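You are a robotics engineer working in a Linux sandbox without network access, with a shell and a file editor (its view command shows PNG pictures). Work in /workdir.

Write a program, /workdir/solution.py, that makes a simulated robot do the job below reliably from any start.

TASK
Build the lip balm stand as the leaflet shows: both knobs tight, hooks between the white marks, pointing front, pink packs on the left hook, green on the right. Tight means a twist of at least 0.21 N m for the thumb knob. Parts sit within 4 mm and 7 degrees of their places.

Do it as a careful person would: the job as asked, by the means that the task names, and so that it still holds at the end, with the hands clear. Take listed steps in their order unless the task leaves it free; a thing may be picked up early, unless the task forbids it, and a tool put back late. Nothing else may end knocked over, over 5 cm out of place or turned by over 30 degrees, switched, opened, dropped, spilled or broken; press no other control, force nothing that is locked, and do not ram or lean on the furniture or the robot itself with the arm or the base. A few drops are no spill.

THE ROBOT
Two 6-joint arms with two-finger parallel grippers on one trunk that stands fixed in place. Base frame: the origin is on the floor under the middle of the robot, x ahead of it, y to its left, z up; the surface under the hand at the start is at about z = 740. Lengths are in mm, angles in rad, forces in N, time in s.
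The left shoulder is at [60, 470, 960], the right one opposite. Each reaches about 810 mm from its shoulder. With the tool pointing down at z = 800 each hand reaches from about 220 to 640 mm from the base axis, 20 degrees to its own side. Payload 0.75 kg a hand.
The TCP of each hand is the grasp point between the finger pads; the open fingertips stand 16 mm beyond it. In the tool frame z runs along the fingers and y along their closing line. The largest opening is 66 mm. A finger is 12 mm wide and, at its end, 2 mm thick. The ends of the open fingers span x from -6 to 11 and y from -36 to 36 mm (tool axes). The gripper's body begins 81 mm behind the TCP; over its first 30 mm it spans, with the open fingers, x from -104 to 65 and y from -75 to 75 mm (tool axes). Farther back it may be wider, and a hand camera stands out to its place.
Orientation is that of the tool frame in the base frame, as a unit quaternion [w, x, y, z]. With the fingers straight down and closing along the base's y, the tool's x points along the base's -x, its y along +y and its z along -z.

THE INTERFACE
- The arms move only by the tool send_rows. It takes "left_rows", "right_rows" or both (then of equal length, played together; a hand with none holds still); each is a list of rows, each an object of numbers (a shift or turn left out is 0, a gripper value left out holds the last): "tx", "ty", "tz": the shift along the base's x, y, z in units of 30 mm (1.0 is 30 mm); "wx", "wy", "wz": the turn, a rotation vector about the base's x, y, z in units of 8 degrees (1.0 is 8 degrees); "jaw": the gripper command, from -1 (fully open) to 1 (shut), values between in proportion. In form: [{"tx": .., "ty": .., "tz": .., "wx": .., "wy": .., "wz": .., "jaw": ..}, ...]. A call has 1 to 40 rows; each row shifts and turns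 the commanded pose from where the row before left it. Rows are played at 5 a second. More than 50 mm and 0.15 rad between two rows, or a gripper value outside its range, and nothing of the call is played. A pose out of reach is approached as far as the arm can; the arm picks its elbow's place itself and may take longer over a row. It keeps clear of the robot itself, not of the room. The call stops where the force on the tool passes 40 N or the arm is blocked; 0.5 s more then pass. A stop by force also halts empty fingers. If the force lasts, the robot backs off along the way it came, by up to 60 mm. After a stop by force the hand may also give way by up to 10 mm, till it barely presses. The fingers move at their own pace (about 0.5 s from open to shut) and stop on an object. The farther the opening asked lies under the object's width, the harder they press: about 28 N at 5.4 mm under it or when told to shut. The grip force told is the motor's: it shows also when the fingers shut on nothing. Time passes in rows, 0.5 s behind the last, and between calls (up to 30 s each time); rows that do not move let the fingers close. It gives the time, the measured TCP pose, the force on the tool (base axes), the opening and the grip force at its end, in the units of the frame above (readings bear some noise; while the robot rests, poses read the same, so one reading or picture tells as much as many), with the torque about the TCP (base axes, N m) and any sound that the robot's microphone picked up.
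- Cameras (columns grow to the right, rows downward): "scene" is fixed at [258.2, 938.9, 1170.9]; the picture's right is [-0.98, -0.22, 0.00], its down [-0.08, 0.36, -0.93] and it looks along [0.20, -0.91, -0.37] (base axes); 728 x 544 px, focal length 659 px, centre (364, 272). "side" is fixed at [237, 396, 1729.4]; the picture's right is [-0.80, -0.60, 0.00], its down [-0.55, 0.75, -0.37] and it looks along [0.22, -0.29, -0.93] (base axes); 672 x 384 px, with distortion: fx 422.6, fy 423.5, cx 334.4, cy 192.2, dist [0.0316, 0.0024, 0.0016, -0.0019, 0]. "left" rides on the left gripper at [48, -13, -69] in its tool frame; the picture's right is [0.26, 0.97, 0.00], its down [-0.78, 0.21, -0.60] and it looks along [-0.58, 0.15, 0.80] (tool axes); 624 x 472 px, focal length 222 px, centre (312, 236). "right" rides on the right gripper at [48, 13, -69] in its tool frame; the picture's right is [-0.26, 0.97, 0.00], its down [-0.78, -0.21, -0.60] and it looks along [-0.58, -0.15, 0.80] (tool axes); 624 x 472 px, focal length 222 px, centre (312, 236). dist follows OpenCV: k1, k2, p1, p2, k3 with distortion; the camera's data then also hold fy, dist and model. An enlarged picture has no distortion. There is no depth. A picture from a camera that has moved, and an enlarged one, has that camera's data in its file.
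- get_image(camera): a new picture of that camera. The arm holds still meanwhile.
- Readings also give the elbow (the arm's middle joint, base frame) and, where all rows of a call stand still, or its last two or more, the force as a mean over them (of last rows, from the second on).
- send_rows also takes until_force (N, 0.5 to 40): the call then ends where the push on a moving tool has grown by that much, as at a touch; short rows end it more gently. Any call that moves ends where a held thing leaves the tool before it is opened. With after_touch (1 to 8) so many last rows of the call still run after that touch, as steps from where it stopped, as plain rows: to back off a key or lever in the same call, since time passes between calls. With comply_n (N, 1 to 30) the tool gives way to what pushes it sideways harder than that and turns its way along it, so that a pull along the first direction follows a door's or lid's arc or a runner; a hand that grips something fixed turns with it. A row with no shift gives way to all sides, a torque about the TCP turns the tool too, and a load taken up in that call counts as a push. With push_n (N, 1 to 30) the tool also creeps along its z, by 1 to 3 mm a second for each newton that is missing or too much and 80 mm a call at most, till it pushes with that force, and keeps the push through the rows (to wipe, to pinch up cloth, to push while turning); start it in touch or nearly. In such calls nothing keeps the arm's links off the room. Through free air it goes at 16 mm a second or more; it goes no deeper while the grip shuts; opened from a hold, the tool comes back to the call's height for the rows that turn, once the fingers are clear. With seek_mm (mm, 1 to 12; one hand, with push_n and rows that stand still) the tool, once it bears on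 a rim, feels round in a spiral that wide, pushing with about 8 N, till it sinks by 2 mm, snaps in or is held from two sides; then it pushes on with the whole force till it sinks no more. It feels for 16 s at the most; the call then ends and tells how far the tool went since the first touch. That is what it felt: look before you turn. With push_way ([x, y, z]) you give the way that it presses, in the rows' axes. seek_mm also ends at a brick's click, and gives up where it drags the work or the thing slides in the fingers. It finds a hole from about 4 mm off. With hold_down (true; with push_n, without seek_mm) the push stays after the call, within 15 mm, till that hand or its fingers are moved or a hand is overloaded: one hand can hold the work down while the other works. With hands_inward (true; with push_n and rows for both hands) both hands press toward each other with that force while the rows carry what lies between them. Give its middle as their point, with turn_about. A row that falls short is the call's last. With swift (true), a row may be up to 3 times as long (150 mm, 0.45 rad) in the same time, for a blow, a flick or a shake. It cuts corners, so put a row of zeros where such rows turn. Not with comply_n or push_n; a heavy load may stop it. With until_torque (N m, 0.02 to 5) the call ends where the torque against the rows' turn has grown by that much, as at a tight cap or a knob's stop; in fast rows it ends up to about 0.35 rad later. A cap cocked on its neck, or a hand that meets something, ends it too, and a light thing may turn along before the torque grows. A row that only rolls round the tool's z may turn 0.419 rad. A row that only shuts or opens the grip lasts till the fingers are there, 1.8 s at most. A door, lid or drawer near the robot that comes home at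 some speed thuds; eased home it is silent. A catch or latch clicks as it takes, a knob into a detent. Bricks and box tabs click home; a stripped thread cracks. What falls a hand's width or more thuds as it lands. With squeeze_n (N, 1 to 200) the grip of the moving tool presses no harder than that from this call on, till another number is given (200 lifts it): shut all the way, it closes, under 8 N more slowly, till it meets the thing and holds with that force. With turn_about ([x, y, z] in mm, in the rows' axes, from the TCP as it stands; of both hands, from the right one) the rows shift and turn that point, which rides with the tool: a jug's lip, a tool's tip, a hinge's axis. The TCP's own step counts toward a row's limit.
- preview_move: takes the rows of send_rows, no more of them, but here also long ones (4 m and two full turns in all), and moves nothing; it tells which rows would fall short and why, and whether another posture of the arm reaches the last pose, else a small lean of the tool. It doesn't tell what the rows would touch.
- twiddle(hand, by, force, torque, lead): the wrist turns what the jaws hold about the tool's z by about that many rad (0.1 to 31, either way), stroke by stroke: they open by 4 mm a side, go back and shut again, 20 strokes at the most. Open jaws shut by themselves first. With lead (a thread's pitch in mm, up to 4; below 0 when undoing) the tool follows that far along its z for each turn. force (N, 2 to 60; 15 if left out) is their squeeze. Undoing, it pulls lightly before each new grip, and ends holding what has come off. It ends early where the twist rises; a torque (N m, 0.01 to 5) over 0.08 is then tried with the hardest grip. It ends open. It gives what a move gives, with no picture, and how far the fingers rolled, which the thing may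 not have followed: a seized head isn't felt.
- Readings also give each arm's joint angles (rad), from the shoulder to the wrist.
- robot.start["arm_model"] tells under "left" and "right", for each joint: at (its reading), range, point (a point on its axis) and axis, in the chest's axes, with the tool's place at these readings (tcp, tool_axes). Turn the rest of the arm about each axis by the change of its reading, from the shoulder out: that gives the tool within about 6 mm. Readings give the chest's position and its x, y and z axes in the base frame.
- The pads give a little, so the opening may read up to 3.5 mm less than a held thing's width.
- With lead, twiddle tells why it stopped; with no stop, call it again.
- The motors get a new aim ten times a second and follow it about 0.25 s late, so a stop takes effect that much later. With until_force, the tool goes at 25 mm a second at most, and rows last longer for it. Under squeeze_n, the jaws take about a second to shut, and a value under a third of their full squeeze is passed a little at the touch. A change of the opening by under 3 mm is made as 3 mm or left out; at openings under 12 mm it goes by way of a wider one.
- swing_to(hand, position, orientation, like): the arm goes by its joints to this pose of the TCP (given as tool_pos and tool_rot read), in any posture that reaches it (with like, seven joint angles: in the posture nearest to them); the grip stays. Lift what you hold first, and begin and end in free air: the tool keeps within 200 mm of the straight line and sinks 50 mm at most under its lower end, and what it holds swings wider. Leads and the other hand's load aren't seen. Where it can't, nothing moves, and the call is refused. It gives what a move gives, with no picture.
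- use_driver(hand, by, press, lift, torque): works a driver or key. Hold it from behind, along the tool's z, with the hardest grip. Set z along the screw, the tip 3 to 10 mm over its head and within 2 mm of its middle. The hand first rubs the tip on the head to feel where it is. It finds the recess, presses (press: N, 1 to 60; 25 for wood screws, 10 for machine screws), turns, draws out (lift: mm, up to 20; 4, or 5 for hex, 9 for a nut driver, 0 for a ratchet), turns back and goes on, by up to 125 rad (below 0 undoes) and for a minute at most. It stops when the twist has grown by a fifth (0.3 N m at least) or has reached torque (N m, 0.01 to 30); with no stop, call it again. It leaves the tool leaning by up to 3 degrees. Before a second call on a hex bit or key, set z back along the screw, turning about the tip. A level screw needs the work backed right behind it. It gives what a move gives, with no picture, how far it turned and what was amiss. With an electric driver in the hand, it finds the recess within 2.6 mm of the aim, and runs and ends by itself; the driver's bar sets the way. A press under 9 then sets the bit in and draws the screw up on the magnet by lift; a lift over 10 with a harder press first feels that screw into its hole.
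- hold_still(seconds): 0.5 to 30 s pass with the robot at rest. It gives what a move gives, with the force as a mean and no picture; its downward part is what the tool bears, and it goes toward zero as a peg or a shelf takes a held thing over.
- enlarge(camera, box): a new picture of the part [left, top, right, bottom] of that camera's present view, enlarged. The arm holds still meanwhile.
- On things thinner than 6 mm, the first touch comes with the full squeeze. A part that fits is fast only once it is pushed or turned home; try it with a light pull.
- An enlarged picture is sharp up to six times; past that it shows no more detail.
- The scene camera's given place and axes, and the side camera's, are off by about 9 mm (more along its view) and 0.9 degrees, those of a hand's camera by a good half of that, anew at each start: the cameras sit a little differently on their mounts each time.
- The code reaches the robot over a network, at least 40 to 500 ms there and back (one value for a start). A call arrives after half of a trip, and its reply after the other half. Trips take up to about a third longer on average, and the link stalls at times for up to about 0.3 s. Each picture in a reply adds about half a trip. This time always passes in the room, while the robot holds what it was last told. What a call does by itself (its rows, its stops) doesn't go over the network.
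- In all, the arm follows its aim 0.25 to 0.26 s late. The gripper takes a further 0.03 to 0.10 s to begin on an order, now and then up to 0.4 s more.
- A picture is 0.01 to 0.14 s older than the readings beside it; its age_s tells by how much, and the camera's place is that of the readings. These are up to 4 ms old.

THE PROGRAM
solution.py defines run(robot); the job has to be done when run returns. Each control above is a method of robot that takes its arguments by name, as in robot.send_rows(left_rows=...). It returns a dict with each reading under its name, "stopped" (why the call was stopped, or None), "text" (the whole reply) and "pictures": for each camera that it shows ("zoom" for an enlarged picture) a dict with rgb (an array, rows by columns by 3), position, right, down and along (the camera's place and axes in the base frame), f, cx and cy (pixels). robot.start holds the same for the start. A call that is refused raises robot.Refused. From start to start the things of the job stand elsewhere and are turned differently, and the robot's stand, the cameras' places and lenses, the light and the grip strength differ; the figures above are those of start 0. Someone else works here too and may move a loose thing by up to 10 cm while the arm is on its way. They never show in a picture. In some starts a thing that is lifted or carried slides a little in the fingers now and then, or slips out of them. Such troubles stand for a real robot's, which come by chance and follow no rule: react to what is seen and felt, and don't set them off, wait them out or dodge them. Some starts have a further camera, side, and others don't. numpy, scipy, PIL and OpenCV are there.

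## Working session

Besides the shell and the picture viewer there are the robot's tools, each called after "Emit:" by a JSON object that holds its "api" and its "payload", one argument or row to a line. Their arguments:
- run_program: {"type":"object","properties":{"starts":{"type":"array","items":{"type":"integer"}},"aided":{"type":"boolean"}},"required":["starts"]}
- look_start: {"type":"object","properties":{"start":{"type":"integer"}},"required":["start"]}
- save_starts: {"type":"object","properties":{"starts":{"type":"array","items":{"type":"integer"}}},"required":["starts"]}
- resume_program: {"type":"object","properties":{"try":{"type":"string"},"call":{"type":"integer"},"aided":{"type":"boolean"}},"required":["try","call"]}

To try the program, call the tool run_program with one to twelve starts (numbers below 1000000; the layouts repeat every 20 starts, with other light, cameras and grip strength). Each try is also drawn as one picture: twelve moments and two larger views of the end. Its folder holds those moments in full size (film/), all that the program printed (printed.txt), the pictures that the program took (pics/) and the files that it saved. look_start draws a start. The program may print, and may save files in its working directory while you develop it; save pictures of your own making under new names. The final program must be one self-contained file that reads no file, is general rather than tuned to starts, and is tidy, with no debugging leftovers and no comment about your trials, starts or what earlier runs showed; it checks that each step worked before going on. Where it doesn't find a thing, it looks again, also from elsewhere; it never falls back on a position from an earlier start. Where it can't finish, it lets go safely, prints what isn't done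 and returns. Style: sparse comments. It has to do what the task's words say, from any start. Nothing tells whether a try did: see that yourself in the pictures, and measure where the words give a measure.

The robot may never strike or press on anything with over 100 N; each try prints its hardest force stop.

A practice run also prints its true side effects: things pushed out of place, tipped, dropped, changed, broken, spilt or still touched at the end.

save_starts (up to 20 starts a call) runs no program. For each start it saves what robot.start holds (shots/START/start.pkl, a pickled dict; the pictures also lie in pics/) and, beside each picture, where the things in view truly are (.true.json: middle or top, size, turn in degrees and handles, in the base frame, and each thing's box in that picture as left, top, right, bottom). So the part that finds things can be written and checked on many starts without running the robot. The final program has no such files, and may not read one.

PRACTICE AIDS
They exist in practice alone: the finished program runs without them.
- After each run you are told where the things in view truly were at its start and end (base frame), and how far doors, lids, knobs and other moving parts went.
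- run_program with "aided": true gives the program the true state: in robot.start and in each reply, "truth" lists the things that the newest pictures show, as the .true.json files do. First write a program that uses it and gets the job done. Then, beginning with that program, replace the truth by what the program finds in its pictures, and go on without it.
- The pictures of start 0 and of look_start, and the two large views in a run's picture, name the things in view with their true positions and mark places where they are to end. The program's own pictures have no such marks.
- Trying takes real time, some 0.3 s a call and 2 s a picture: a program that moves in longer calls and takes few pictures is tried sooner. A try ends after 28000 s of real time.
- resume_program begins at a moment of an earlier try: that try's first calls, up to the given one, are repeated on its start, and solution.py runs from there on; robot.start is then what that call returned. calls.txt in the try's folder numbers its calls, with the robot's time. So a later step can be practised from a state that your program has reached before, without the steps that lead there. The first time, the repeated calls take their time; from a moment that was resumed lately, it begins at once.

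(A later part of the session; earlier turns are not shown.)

Emit:
{"api": "run_program", "payload": {
  "starts": [18],
  "aided": true
}}

```text
start 18: the program ran to its end; ended at 3 s after 12 calls; force stops 0; side effects: none; picture: runs/002_start18/film.png
truly, at the start (base frame, mm): stand foot middle [549.0, 153.0, 764.0], turned -85.0 degrees; square post middle [501.0, 322.0, 748.0], turned -95.0 degrees; square post middle [518.0, 401.0, 748.0], turned -96.0 degrees; cross bar middle [383.0, 121.0, 750.0], turned 100.0 degrees; display hook middle [614.0, -56.0, 787.0], turned -95.0 degrees; lip balm pack middle [416.0, -39.0, 801.0], turned -95.0 degrees; lip balm pack middle [473.0, -128.0, 801.0], turned -95.0 degrees; display hook middle [607.0, -140.0, 787.0], turned -95.0 degrees; lip balm pack middle [408.0, -122.0, 801.0], turned -95.0 degrees; lip balm pack middle [481.0, -44.0, 801.0], turned -95.0 degrees; thumb knob middle [309.0, 301.0, 750.0], turned 117.0 degrees; thumb knob middle [305.0, 396.0, 750.0], turned 94.0 degrees; parts block middle [534.0, -91.0, 768.0], turned -95.0 degrees; lotion pump middle [398.0, 484.0, 815.0], turned 0.0 degrees; lotion pump middle [473.0, 484.0, 815.0], turned 0.0 degrees
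truly, at the end (base frame, mm): stand foot middle [549.0, 153.0, 764.0], turned -85.0 degrees; square post middle [501.0, 322.0, 748.0], turned -95.0 degrees; square post middle [518.0, 401.0, 748.0], turned -96.0 degrees; cross bar middle [383.0, 121.0, 750.0], turned 100.0 degrees; display hook middle [614.0, -56.0, 787.0], turned -95.0 degrees; lip balm pack middle [416.0, -39.0, 801.0], turned -95.0 degrees; lip balm pack middle [473.0, -128.0, 801.0], turned -95.0 degrees; display hook middle [607.0, -140.0, 787.0], turned -95.0 degrees; lip balm pack middle [408.0, -122.0, 801.0], turned -95.0 degrees; lip balm pack middle [481.0, -44.0, 801.0], turned -95.0 degrees; thumb knob middle [309.0, 301.0, 750.0], turned 117.0 degrees; thumb knob middle [305.0, 396.0, 750.0], turned 94.0 degrees; parts block middle [534.0, -91.0, 768.0], turned -95.0 degrees; lotion pump middle [398.0, 484.0, 815.0], turned 0.0 degrees; lotion pump middle [473.0, 484.0, 815.0], turned 0.0 degrees
4, 'cx': -566.2, 'cy': 391.7, 'age_s': 0.082} 5.44 times; it has an f, cx and cy of its own
leaf4 (544, 728, 3) {'position': array([-160.1, -423.4, 1225.8]), 'right': array([ 0.6477, -0.7619,  0.    ]), 'down': array([-0.2764, -0.235 , -0.9319]), 'along': array([ 0.71  ,  0.6036, -0.3628]), 'f': 4065.4, 'cx': -1110.2, 'cy': 391.7, 'age_s': 0.097} 5.44 times; it has an f, cx and cy of its own
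leaf5 (544, 728, 3) {'position': array([-160.1, -423.4, 1225.8]), 'right': array([ 0.6477, -0.7619,  0.    ]), 'down': array([-0.2764, -0.235 , -0.9319]), 'along': array([ 0.71  ,  0.6036, -0.3628]), 'f': 4517.1, 'cx': -518.5, 'cy': 133.0, 'age_s': 0.079} 6.04 times; it has an f, cx and cy of its own
leaf6 (544, 728, 3) {'position': array([-160.1, -423.4, 1225.8]), 'right': array([ 0.6477, -0.7619,  0.    ]), 'down': array([-0.2764, -0.235 , -0.9319]), 'along': array([ 0.71  ,  0.6036, -0.3628]), 'f': 4517.1, 'cx': -1122.9, 'cy': 72.5, 'age_s': 0.105} 6.04 times; it has an f, cx and cy of its own
hooks (544, 728, 3) {'position': array([-160.1, -423.4, 1225.8]), 'right': array([ 0.6477, -0.7619,  0.    ]), 'down': array([-0.2764, -0.235 , -0.9319]), 'along': array([ 0.71  ,  0.6036, -0.3628]), 'f': 3886.0, 'cx': -1019.2, 'cy': -237.6, 'age_s': 0.077} 5.20 times; it has an f, cx and cy of its own
packs (544, 728, 3) {'position': array([-160.1, -423.4, 1225.8]), 'right': array([ 0.6477, -0.7619,  0.    ]), 'down': array([-0.2764, -0.235 , -0.9319]), 'along': array([ 0.71  ,  0.6036, -0.3628]), 'f': 1847.9, 'cx': 52.4, 'cy': -94.0, 'age_s': 0.082} 2.47 times; it has an f, cx and cy of its own
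bar (544, 728, 3) {'position': array([-160.1, -423.4, 1225.8]), 'right': array([ 0.6477, -0.7619,  0.    ]), 'down': array([-0.2764, -0.235 , -0.9319]), 'along': array([ 0.71  ,  0.6036, -0.3628]), 'f': 2720.2, 'cx': 597.0, 'cy': -303.1, 'age_s': 0.084} 3.64 times; it has an f, cx and cy of its own
posts (544, 728, 3) {'position': array([-160.1, -423.4, 1225.8]), 'right': array([ 0.6477, -0.7619,  0.    ]), 'down': array([-0.2764, -0.235 , -0.9319]), 'along': array([ 0.71  ,  0.6036, -0.3628]), 'f': 2266.9, 'cx': 861.5, 'cy': 50.6, 'age_s': 0.1} 3.03 times; it has an f, cx and cy of its own
foot (544, 728, 3) {'position': array([-160.1, -423.4, 1225.8]), 'right': array([ 0.6477, -0.7619,  0.    ]), 'down': array([-0.2764, -0.235 , -0.9319]), 'along': array([ 0.71  ,  0.6036, -0.3628]), 'f': 2365.4, 'cx': 360.8, 'cy': 40.9, 'age_s': 0.082} 3.17 times; it has an f, cx and cy of its own
```

```bash
cd /workdir; ls -R runs | head -60; head -c 1500 runs/002_start18/printed.txt; grep -a "^\['" runs/002_start18/printed.txt; cat runs/002_start18/calls.txt; cat > tmp/g.py <<'E'
import cv2,sys,numpy as np
out=sys.argv[1]; n=int(sys.argv[2]); sc=float(sys.argv[3]); fs=sys.argv[4:]
ims=[cv2.imread(f) for f in fs]
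H=max(i.shape[0] for i in ims);W=max(i.shape[1] for i in ims)
o=[]
for f,i in zip(fs,ims):
    c=np.zeros((H,W,3),np.uint8);c[:i.shape[0],:i.shape[1]]=i
    c=cv2.resize(c,None,fx=sc,fy=sc,interpolation=cv2.INTER_AREA if sc<1 else cv2.INTER_CUBIC)
    cv2.putText(c,'/'.join(f.split('/')[-2:])[-28:-4],(3,14),0,.45,(0,255,255),1)
    o.append(c)
while len(o)%n:o.append(o[0]*0)
cv2.imwrite(out,np.vstack([np.hstack(o[r:r+n]) for r in range(0,len(o),n)]))
E
```

```text
runs:
002_start18

runs/002_start18:
bar.png
calls.txt
film
film.png
foot.png
hooks.png
leaf.png
leaf1.png
leaf2.png
leaf3.png
leaf4.png
leaf5.png
leaf6.png
packs.png
pics
posts.png
printed.txt
solution.py

runs/002_start18/film:
00_0s.png
01_0s.png
02_0s.png
03_0s.png
04_0s.png
05_0s.png
06_3s.png
07_3s.png
08_3s.png
09_3s.png
10_3s.png
11_3s.png

runs/002_start18/pics:
000_left.json
000_left.png
000_right.json
000_right.png
000_scene.json
000_scene.png
000_side.json
000_side.png
001_zoom.json
001_zoom.png
002_zoom.json
002_zoom.png
003_zoom.json
003_zoom.png
004_zoom.json
004_zoom.png
005_zoom.json
005_zoom.png
006_zoom.json
006_zoom.png
007_zoom.json
007_zoom.png
[{'name': 'stand foot', 'centre': [549.0, 153.0, 764.0], 'size': [232.0, 150.0, 48.0], 'yaw': -85.0, 'tilt': 0, 'foot_top_z': [740.0, 788.0]}, {'name': 'square post', 'centre': [501.0, 322.0, 748.0], 'size': [16.0, 16.0, 224.0], 'yaw': -95.0, 'tilt': 90, 'foot_top_z': [740.0, 756.0]}, {'name': 'square post', 'centre': [518.0, 401.0, 748.0], 'size': [16.0, 16.0, 224.0], 'yaw': -96.0, 'tilt': 90, 'foot_top_z': [740.0, 756.0]}, {'name': 'cross bar', 'centre': [383.0, 121.0, 750.0], 'size': [217.0, 20.0, 20.0], 'yaw': 100.0, 'tilt': 0, 'foot_top_z': [740.0, 760.0]}, {'name': 'display hook', 'centre': [614.0, -56.0, 787.0], 'size': [24.0, 99.0, 23.0], 'yaw':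 -95.0, 'tilt': 2, 'foot_top_z': [774.0, 800.0]}, {'name': 'lip balm pack', 'centre': [416.0, -39.0, 801.0], 'size': [52.0, 19.0, 115.0], 'yaw': -95.0, 'tilt': 3, 'foot_top_z': [744.0, 859.0]}, {'name': 'lip balm pack', 'centre': [473.0, -128.0, 801.0], 'size': [52.0, 19.0, 115.0], 'yaw': -95.0, 'tilt': 3, 'foot_top_z': [744.0, 859.0]}, {'name': 'display hook', 'centre': [607.0, -140.0, 787.0], 'size': [24.0, 99.0, 23.0], 'yaw': -95.0, 'tilt': 2, 'foot_top_z': [774.0, 800.0]}, {'name': 'lip balm pack', 'centre': [408.0, -122.0, 801.0], 'size': [52.0, 19.0, 115.0], 'yaw': -95.0, 'tilt': 3, 'foot_top_z': [744.0, 859.0]}, {'name': 'lip balm pack', 'centre': [481.0, -44.0, 801.0], 'size': [52.0, 19.0, 115.0], 'yaw': -95.0, 'tilt': 3, 'foot_top_z': [744.0, 859.0]}, {'name': 'thumb knob', 'centre': [309.0, 301.0, 750.0], 'size': [32.['Refused', 'start']
1 0.1 s enlarge
2 0.4 s enlarge
3 0.6 s enlarge
4 0.9 s enlarge
5 1.1 s enlarge
6 1.4 s enlarge
7 1.6 s enlarge
8 1.9 s enlarge
9 2.1 s enlarge
10 2.4 s enlarge
11 2.6 s enlarge
12 2.9 s enlarge
```

```bash
cd /workdir/runs/002_start18; python3 ../../tmp/g.py ../../tmp/a.png 2 1 leaf.png leaf6.png hooks.png packs.png;  python3 ../../tmp/g.py ../../tmp/b.png 2 1 bar.png posts.png foot.png film/00_0s.png
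```

```text
(no output)
```

View /workdir/tmp/a.png

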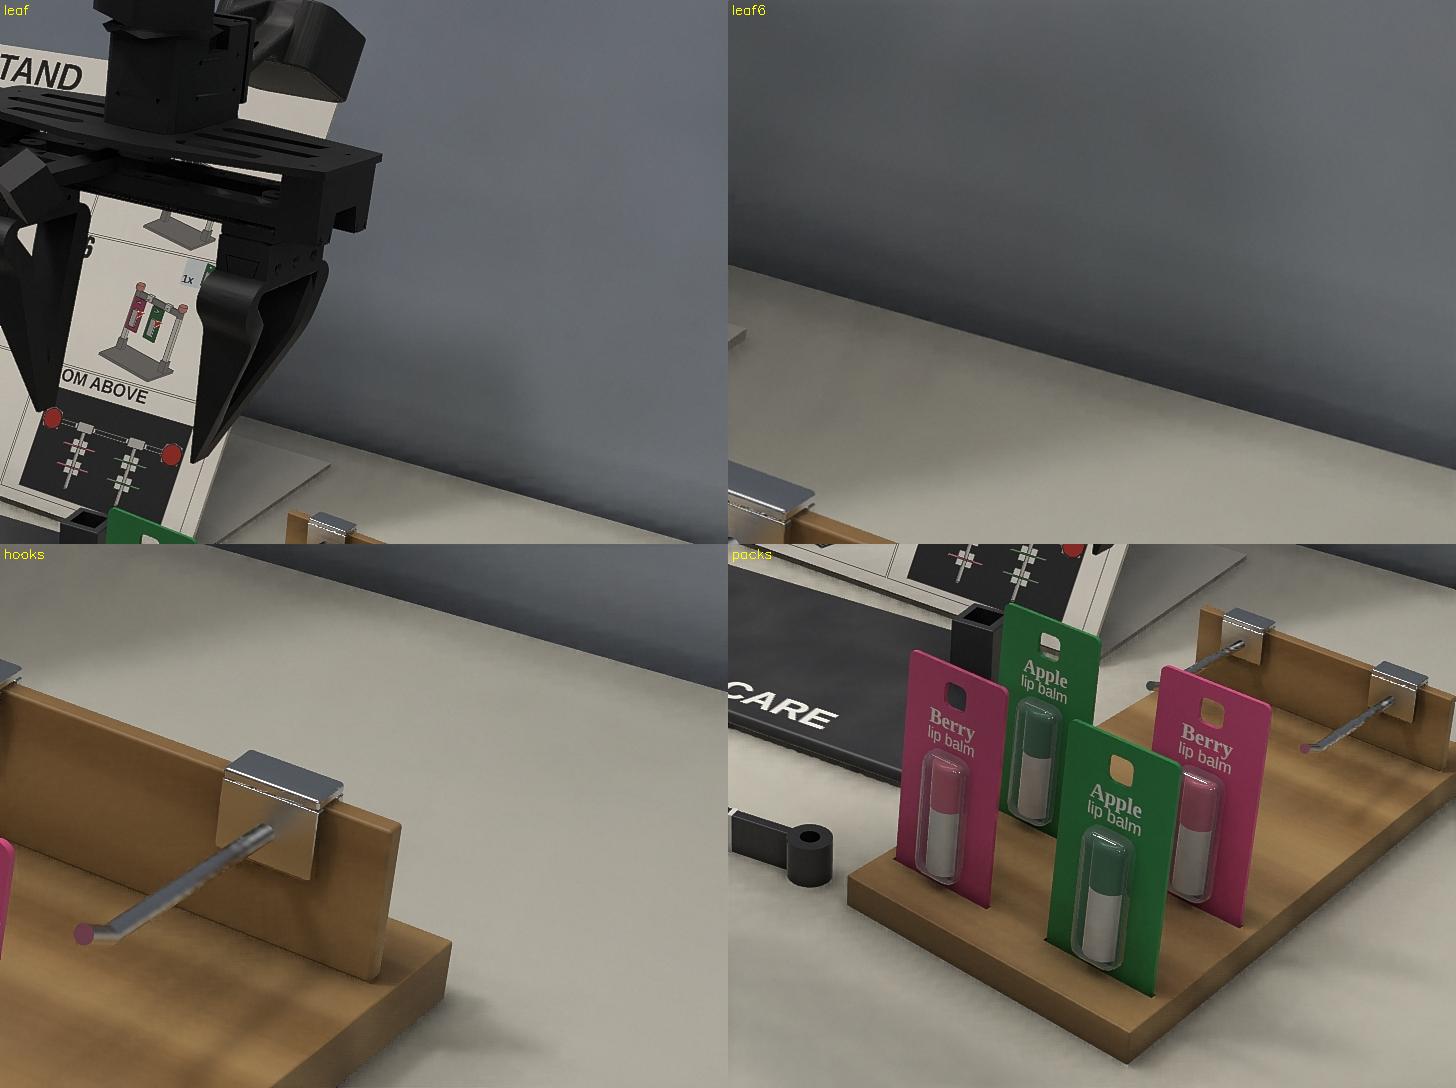

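View /workdir/tmp/b.png

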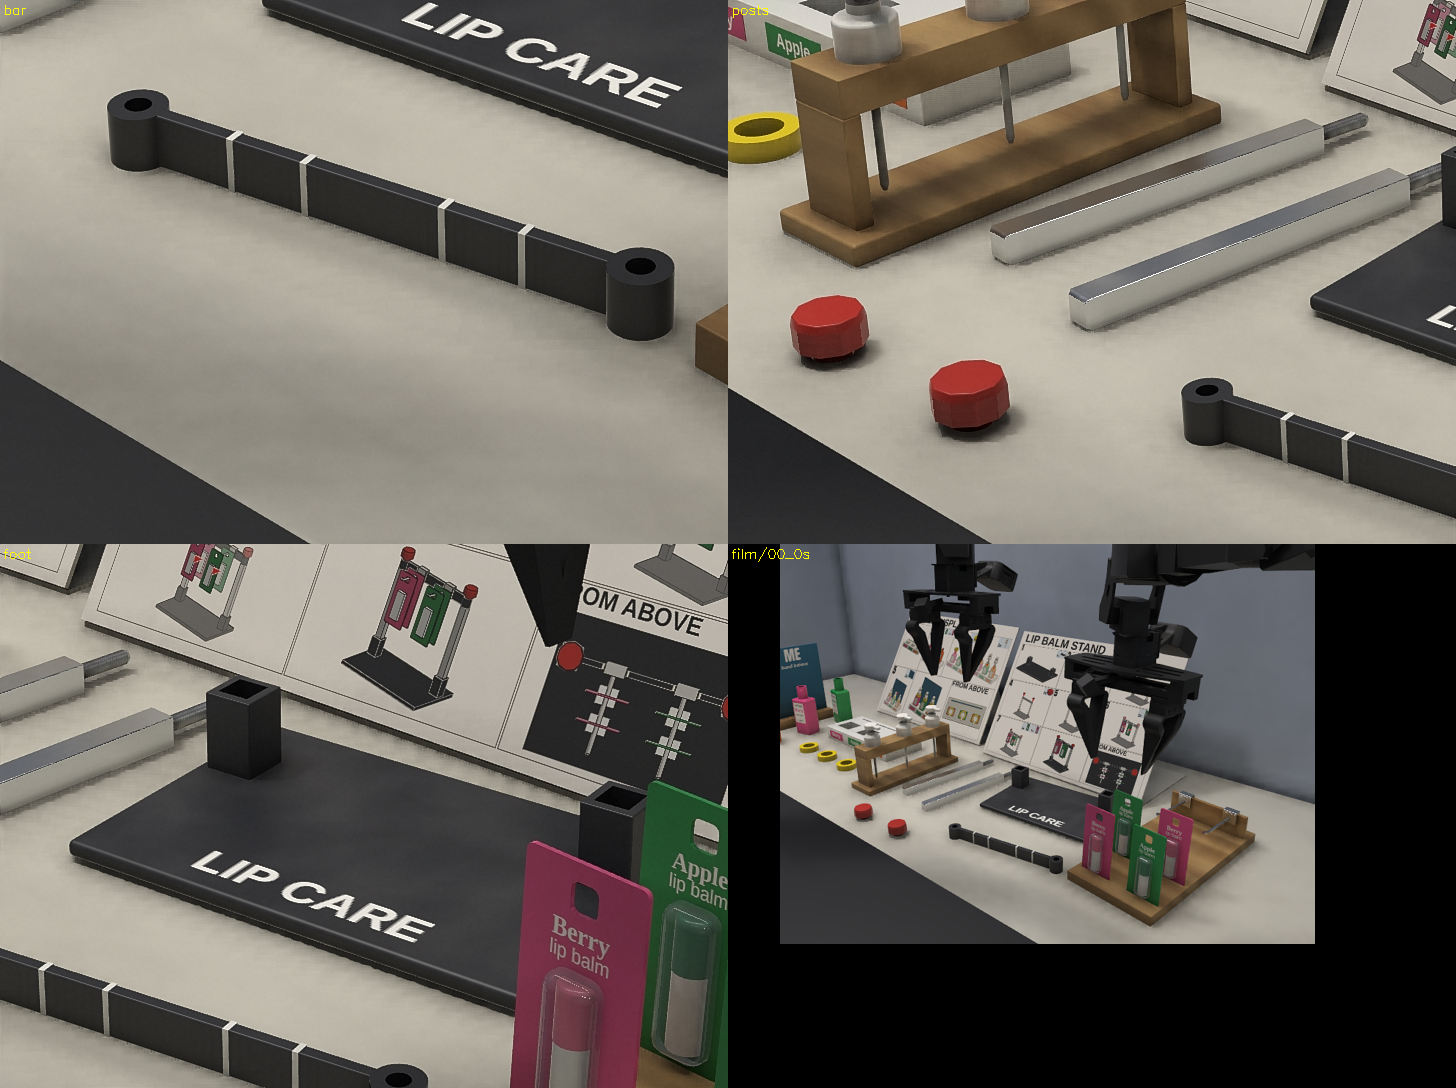

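View /workdir/runs/002_start18/film.png

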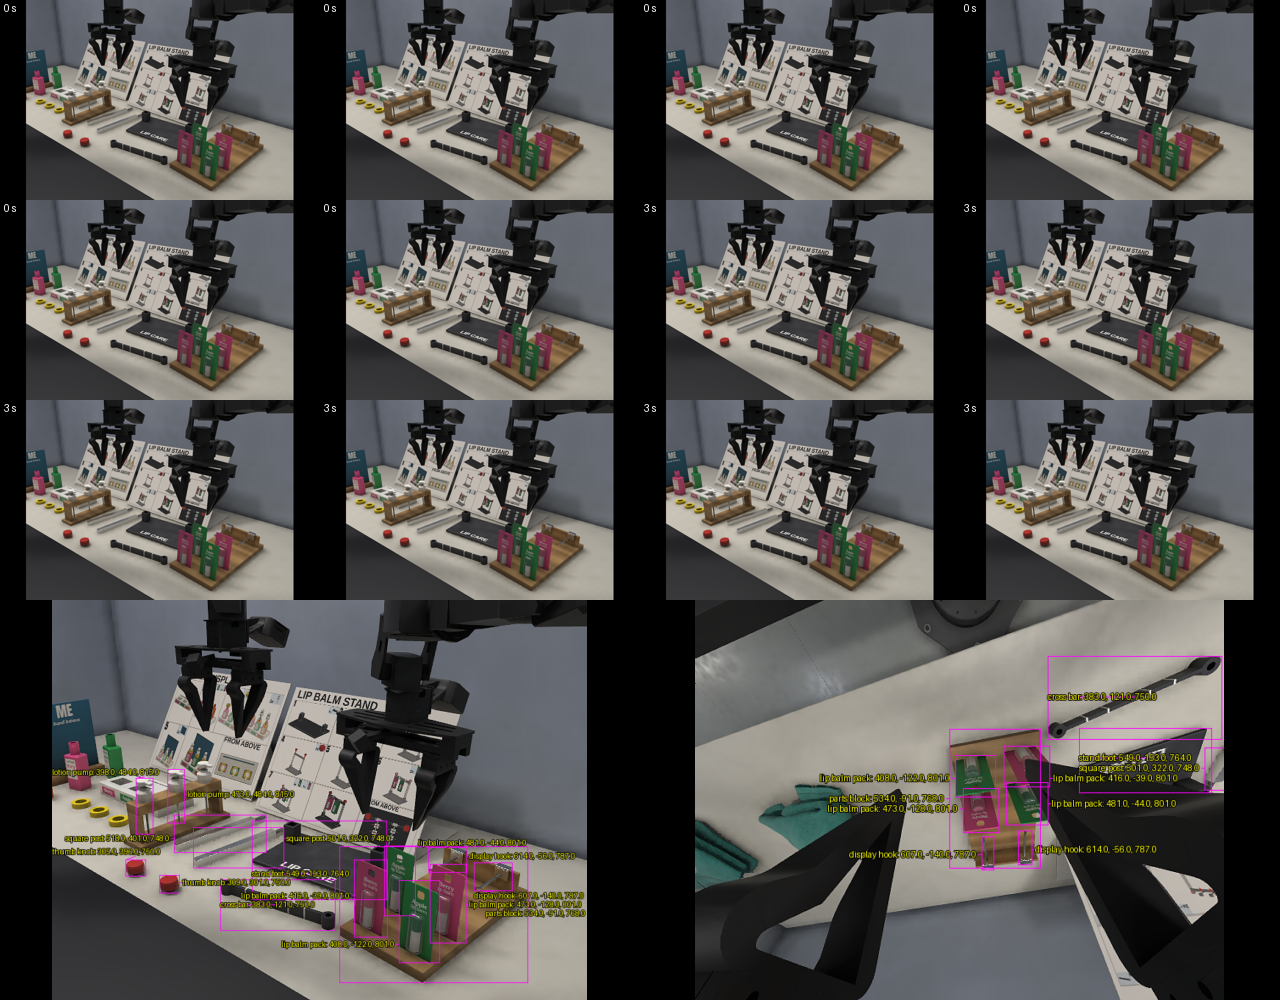

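```bash
cd /workdir; cat > solution.py <<'E'
import numpy as np, cv2
def run(robot):
    def z(cam,box,name):
        r=robot.enlarge(camera=cam,box=box)
        p=r['pictures']['zoom']
        cv2.imwrite(name+'.png',p['rgb'][...,::-1])
    z('left',[110,260,400,472],'leaf')
    z('left',[270,370,385,455],'leaf1')
    z('left',[190,370,305,455],'leaf2')
    z('left',[115,370,230,455],'leaf3')
    z('left',[280,315,385,395],'leaf4')
    z('left',[215,315,320,395],'leaf5')
    z('left',[145,315,250,395],'leaf6')
    z('left',[280,265,385,345],'leaf7')
    z('left',[170,265,320,345],'leaf8')
E
```

```text
(no output)
```

Emit:
{"api": "run_program", "payload": {
  "starts": [0],
  "aided": true
}}

```text
start 0: the program ran to its end; ended at 2 s after 9 calls; force stops 0; side effects: none; picture: runs/003_start0/film.png
truly, at the start (base frame, mm): stand foot middle [512.0, 185.0, 764.0], turned 170.0 degrees; square post middle [547.0, 328.0, 748.0], turned -93.0 degrees; square post middle [543.0, 402.0, 748.0], turned -101.0 degrees; cross bar middle [342.0, 163.0, 750.0], turned -91.0 degrees; display hook middle [572.0, -56.0, 787.0], turned -83.0 degrees; lip balm pack middle [375.0, -80.0, 801.0], turned -83.0 degrees; lip balm pack middle [449.0, -156.0, 801.0], turned -83.0 degrees; display hook middle [582.0, -140.0, 787.0], turned -83.0 degrees; lip balm pack middle [385.0, -163.0, 801.0], turned -83.0 degrees; lip balm pack middle [439.0, -72.0, 801.0], turned -83.0 degrees; thumb knob middle [313.0, 332.0, 750.0], turned 64.0 degrees; thumb knob middle [355.0, 405.0, 750.0], turned 56.0 degrees; lotion pump middle [398.0, 484.0, 815.0], turned 0.0 degrees; lotion pump middle [473.0, 484.0, 815.0], turned 0.0 degrees; lotion pump middle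 [548.0, 484.0, 815.0], turned 0.0 degrees; pump rack middle [473.0, 490.0, 785.0], turned -90.0 degrees
truly, at the end (base frame, mm): stand foot middle [512.0, 185.0, 764.0], turned 170.0 degrees; square post middle [547.0, 328.0, 748.0], turned -93.0 degrees; square post middle [543.0, 402.0, 748.0], turned -101.0 degrees; cross bar middle [342.0, 163.0, 750.0], turned -91.0 degrees; display hook middle [572.0, -56.0, 787.0], turned -83.0 degrees; lip balm pack middle [375.0, -80.0, 801.0], turned -83.0 degrees; lip balm pack middle [449.0, -156.0, 801.0], turned -83.0 degrees; display hook middle [582.0, -140.0, 787.0], turned -83.0 degrees; lip balm pack middle [385.0, -163.0, 801.0], turned -83.0 degrees; lip balm pack middle [439.0, -72.0, 801.0], turned -83.0 degrees; thumb knob middle [313.0, 332.0, 750.0], turned 64.0 degrees; thumb knob middle [355.0, 405.0, 750.0], turned 56.0 degrees; lotion pump middle [398.0, 484.0, 815.0], turned 0.0 degrees; lotion pump middle [473.0, 484.0, 815.0], turned 0.0 degrees; lotion pump middle [548.0, 484.0, 815.0], turned 0.0 degrees; pump rack middle [473.0, 490.0, 785.0], turned -90.0 degrees
```

```bash
cd /workdir/runs/003_start0; python3 -c "
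import cv2
for n in ['']+list('12345678'):
    i=cv2.imread(f'leaf{n}.png'); cv2.imwrite(f'r{n}.png',i[::-1,::-1])
"; python3 ../../tmp/g.py ../../tmp/a.png 3 1 r.png r1.png r2.png r3.png r4.png r5.png r6.png r7.png r8.png
```

```text
(no output)
```

View /workdir/tmp/a.png

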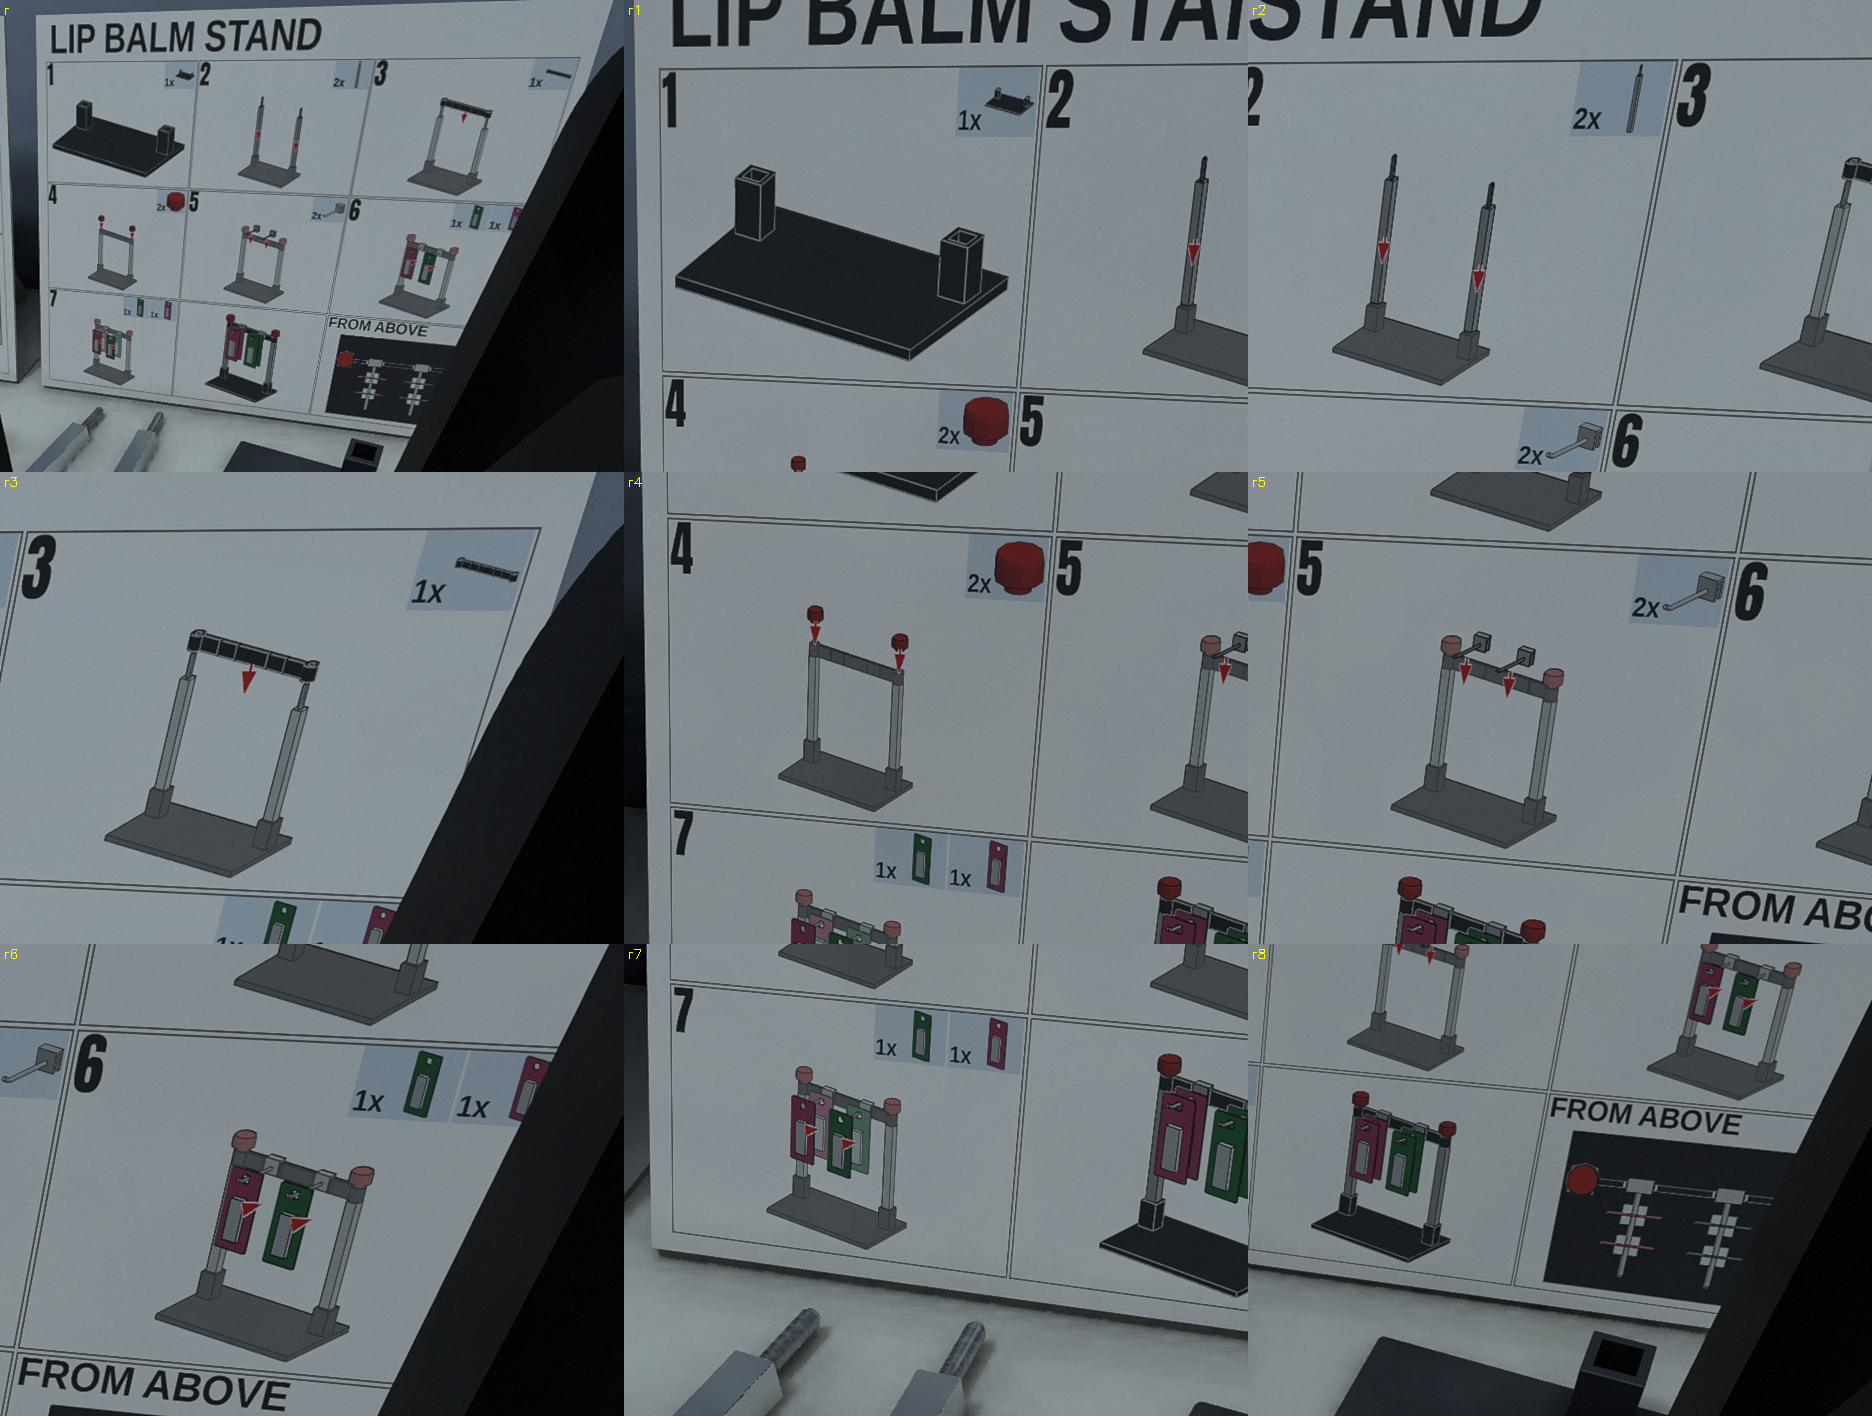

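Emit:
{"api": "look_start", "payload": {
  "start": 10
}}

```text
time: 0.0
left_tool_pos: [280.0, 78.1, 1070.2]
left_tool_rot: [-0.003, 0.0, 1.0, 0.006]
left_ft_force: [-0.2, 1.5, -0.7]
left_torque: [0.03, 0.05, 0.0]
left_width: 66.0
left_finger_force: 0.0
left_joint angles: [1.059, 0.339, 0.0, 1.075, 0.0, 1.742, 1.059]
left_elbow: [135.9, 333.9, 1222.9]
right_tool_pos: [338.6, -246.2, 1021.4]
right_tool_rot: [-0.002, -0.001, 1.0, -0.003]
right_ft_force: [0.0, -0.2, -0.2]
right_torque: [-0.01, 0.03, 0.01]
right_width: 66.0
right_finger_force: 0.0
right_joint angles: [0.677, 0.005, 0.0, 1.695, -0.002, 1.45, 0.675]
right_elbow: [108.0, -431.9, 1259.8]
chest position: [0.0, -0.1, 960.1]
chest axes: [[1.0, 0.0, 0.0], [0.0, 1.0, 0.0], [0.0, 0.0, 1.0]]
pictures: runs/004_start10/pics/000_scene.png, runs/004_start10/pics/000_right.png, runs/004_start10/pics/000_left.png, runs/004_start10/pics/000_side.png
```

```bash
cd /workdir; cat > solution.py <<'E'
import numpy as np, cv2, time, os, sys
def run(robot):
    print(os.getcwd(), sys.path, os.cpu_count())
    t=time.time()
    def show(r):
        print('wall',round(time.time()-t,2),{k:(list(v) if k=='pictures' else v) for k,v in r.items() if k not in('text','truth')}); print(r['text']); print()
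    show(robot.send_rows(left_rows=[{'tz':0.5}]*4))
    show(robot.send_rows(left_rows=[{'tz':-0.5}]*4+[{}]*3))
    show(robot.send_rows(left_rows=[{}]*40))
    show(robot.get_image(camera='left'))
    show(robot.enlarge(camera='left',box=[200,150,400,300]))
    show(robot.preview_move(left_rows=[{'tx':15}]))
    show(robot.hold_still(seconds=1))
    show(robot.swing_to(hand='right',position=[400,-200,1000],orientation=[0,0.707,0.707,0]))
E
```

```text
(no output)
```

Emit:
{"api": "run_program", "payload": {
  "starts": [0],
  "aided": true
}}

```text
start 0: the program ran to its end; ended at 16 s after 8 calls; force stops 0; side effects: none; picture: runs/005_start0/film.png
truly, at the start (base frame, mm): stand foot middle [512.0, 185.0, 764.0], turned 170.0 degrees; square post middle [547.0, 328.0, 748.0], turned -93.0 degrees; square post middle [543.0, 402.0, 748.0], turned -101.0 degrees; cross bar middle [342.0, 163.0, 750.0], turned -91.0 degrees; display hook middle [572.0, -56.0, 787.0], turned -83.0 degrees; lip balm pack middle [375.0, -80.0, 801.0], turned -83.0 degrees; lip balm pack middle [449.0, -156.0, 801.0], turned -83.0 degrees; display hook middle [582.0, -140.0, 787.0], turned -83.0 degrees; lip balm pack middle [385.0, -163.0, 801.0], turned -83.0 degrees; lip balm pack middle [439.0, -72.0, 801.0], turned -83.0 degrees; thumb knob middle [313.0, 332.0, 750.0], turned 64.0 degrees; thumb knob middle [355.0, 405.0, 750.0], turned 56.0 degrees; lotion pump middle [398.0, 484.0, 815.0], turned 0.0 degrees; lotion pump middle [473.0, 484.0, 815.0], turned 0.0 degrees; lotion pump middle [548.0, 484.0, 815.0], turned 0.0 degrees; pump rack middle [473.0, 490.0, 785.0], turned -90.0 degrees
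truly, at the end (base frame, mm): stand foot middle [512.0, 185.0, 764.0], turned 170.0 degrees; square post middle [547.0, 328.0, 748.0], turned -93.0 degrees; square post middle [543.0, 402.0, 748.0], turned -101.0 degrees; cross bar middle [342.0, 163.0, 750.0], turned -91.0 degrees; display hook middle [572.0, -56.0, 787.0], turned -83.0 degrees; lip balm pack middle [375.0, -80.0, 801.0], turned -83.0 degrees; lip balm pack middle [449.0, -156.0, 801.0], turned -83.0 degrees; display hook middle [582.0, -140.0, 787.0], turned -83.0 degrees; lip balm pack middle [385.0, -163.0, 801.0], turned -83.0 degrees; lip balm pack middle [439.0, -72.0, 801.0], turned -83.0 degrees; thumb knob middle [313.0, 332.0, 750.0], turned 64.0 degrees; thumb knob middle [355.0, 405.0, 750.0], turned 56.0 degrees; parts block middle [501.0, -107.0, 768.0], turned -83.0 degrees; lotion pump middle [398.0, 484.0, 815.0], turned 0.0 degrees; lotion pump middle [473.0, 484.0, 815.0], turned 0.0 degrees; lotion pump middle [548.0, 484.0, 815.0], turned 0.0 degrees
_force': 0.0, 'right_joint angles': [1.068, 0.382, 0.0, 1.059, 0.0, 1.707, 1.065], 'right_elbow': [140.1, -323.3, 1216.0], 'chest position': [0.0, -0.0, 959.9], 'chest axes': [[1.0, 0.0, 0.0], [0.0, 1.0, 0.0], [0.0, 0.0, 1.0]], 'pictures': []}
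time: 14.3
left_tool_pos: [364.1, 206.0, 980.4]
left_tool_rot: [-0.004, 0.0, 1.0, 0.004]
left_ft_force: [-0.1, -0.8, 1.9]
left_mean force: [1.03, -0.66, 1.5]
left_torque: [0.09, 0.15, -0.02]
left_width: 65.9
left_finger_force: 0.1
left_joint angles: [0.716, 0.178, 0.0, 1.609, 0.0, 1.365, 0.716]
left_elbow: [144.0, 397.1, 1244.9]
right_tool_pos: [282.8, -63.8, 1054.8]
right_tool_rot: [-0.002, -0.002, 1.0, -0.003]
right_ft_force: [-1.0, -1.1, 0.2]
right_mean force: [-0.18, -0.78, -0.26]
right_torque: [-0.02, 0.03, -0.02]
right_width: 65.9
right_finger_force: 0.0
right_joint angles: [1.068, 0.382, 0.0, 1.059, 0.0, 1.707, 1.065]
right_elbow: [140.1, -323.3, 1216.0]
chest position: [0.0, -0.0, 959.9]
chest axes: [[1.0, 0.0, 0.0], [0.0, 1.0, 0.0], [0.0, 0.0, 1.0]]

wall 9.72 {'stopped': None, 'time': 16.0, 'left_tool_pos': [364.1, 206.0, 980.3], 'left_tool_rot': [-0.004, 0.0, 1.0, 0.004], 'left_ft_force': [1.4, -0.3, 1.2], 'left_torque': [0.05, 0.12, 0.01], 'left_width': 65.9, 'left_finger_force': 0.1, 'left_joint angles': [0.716, 0.178, 0.0, 1.609, 0.0, 1.365, 0.716], 'left_elbow': [144.0, 397.1, 1244.9], 'right_tool_pos': [400.4, -198.6, 982.5], 'right_tool_rot': [-0.004, 0.703, 0.71, -0.023], 'right_ft_force': [12.7, 10.3, 2.3], 'right_torque': [-0.21, 0.22, 0.05], 'right_width': 65.9, 'right_finger_force': 0.0, 'right_joint angles': [0.672, 0.311, 0.0, 1.414, 0.002, 1.466, 2.232], 'right_elbow': [176.0, -378.0, 1228.0], 'chest position': [0.0, -0.0, 959.9], 'chest axes': [[1.0, 0.0, 0.0], [0.0, 1.0, 0.0], [0.0, 0.0, 1.0]], 'pictures': []}
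time: 16.0
left_tool_pos: [364.1, 206.0, 980.3]
left_tool_rot: [-0.004, 0.0, 1.0, 0.004]
left_ft_force: [1.4, -0.3, 1.2]
left_torque: [0.05, 0.12, 0.01]
left_width: 65.9
left_finger_force: 0.1
left_joint angles: [0.716, 0.178, 0.0, 1.609, 0.0, 1.365, 0.716]
left_elbow: [144.0, 397.1, 1244.9]
right_tool_pos: [400.4, -198.6, 982.5]
right_tool_rot: [-0.004, 0.703, 0.71, -0.023]
right_ft_force: [12.7, 10.3, 2.3]
right_torque: [-0.21, 0.22, 0.05]
right_width: 65.9
right_finger_force: 0.0
right_joint angles: [0.672, 0.311, 0.0, 1.414, 0.002, 1.466, 2.232]
right_elbow: [176.0, -378.0, 1228.0]
chest position: [0.0, -0.0, 959.9]
chest axes: [[1.0, 0.0, 0.0], [0.0, 1.0, 0.0], [0.0, 0.0, 1.0]]
```

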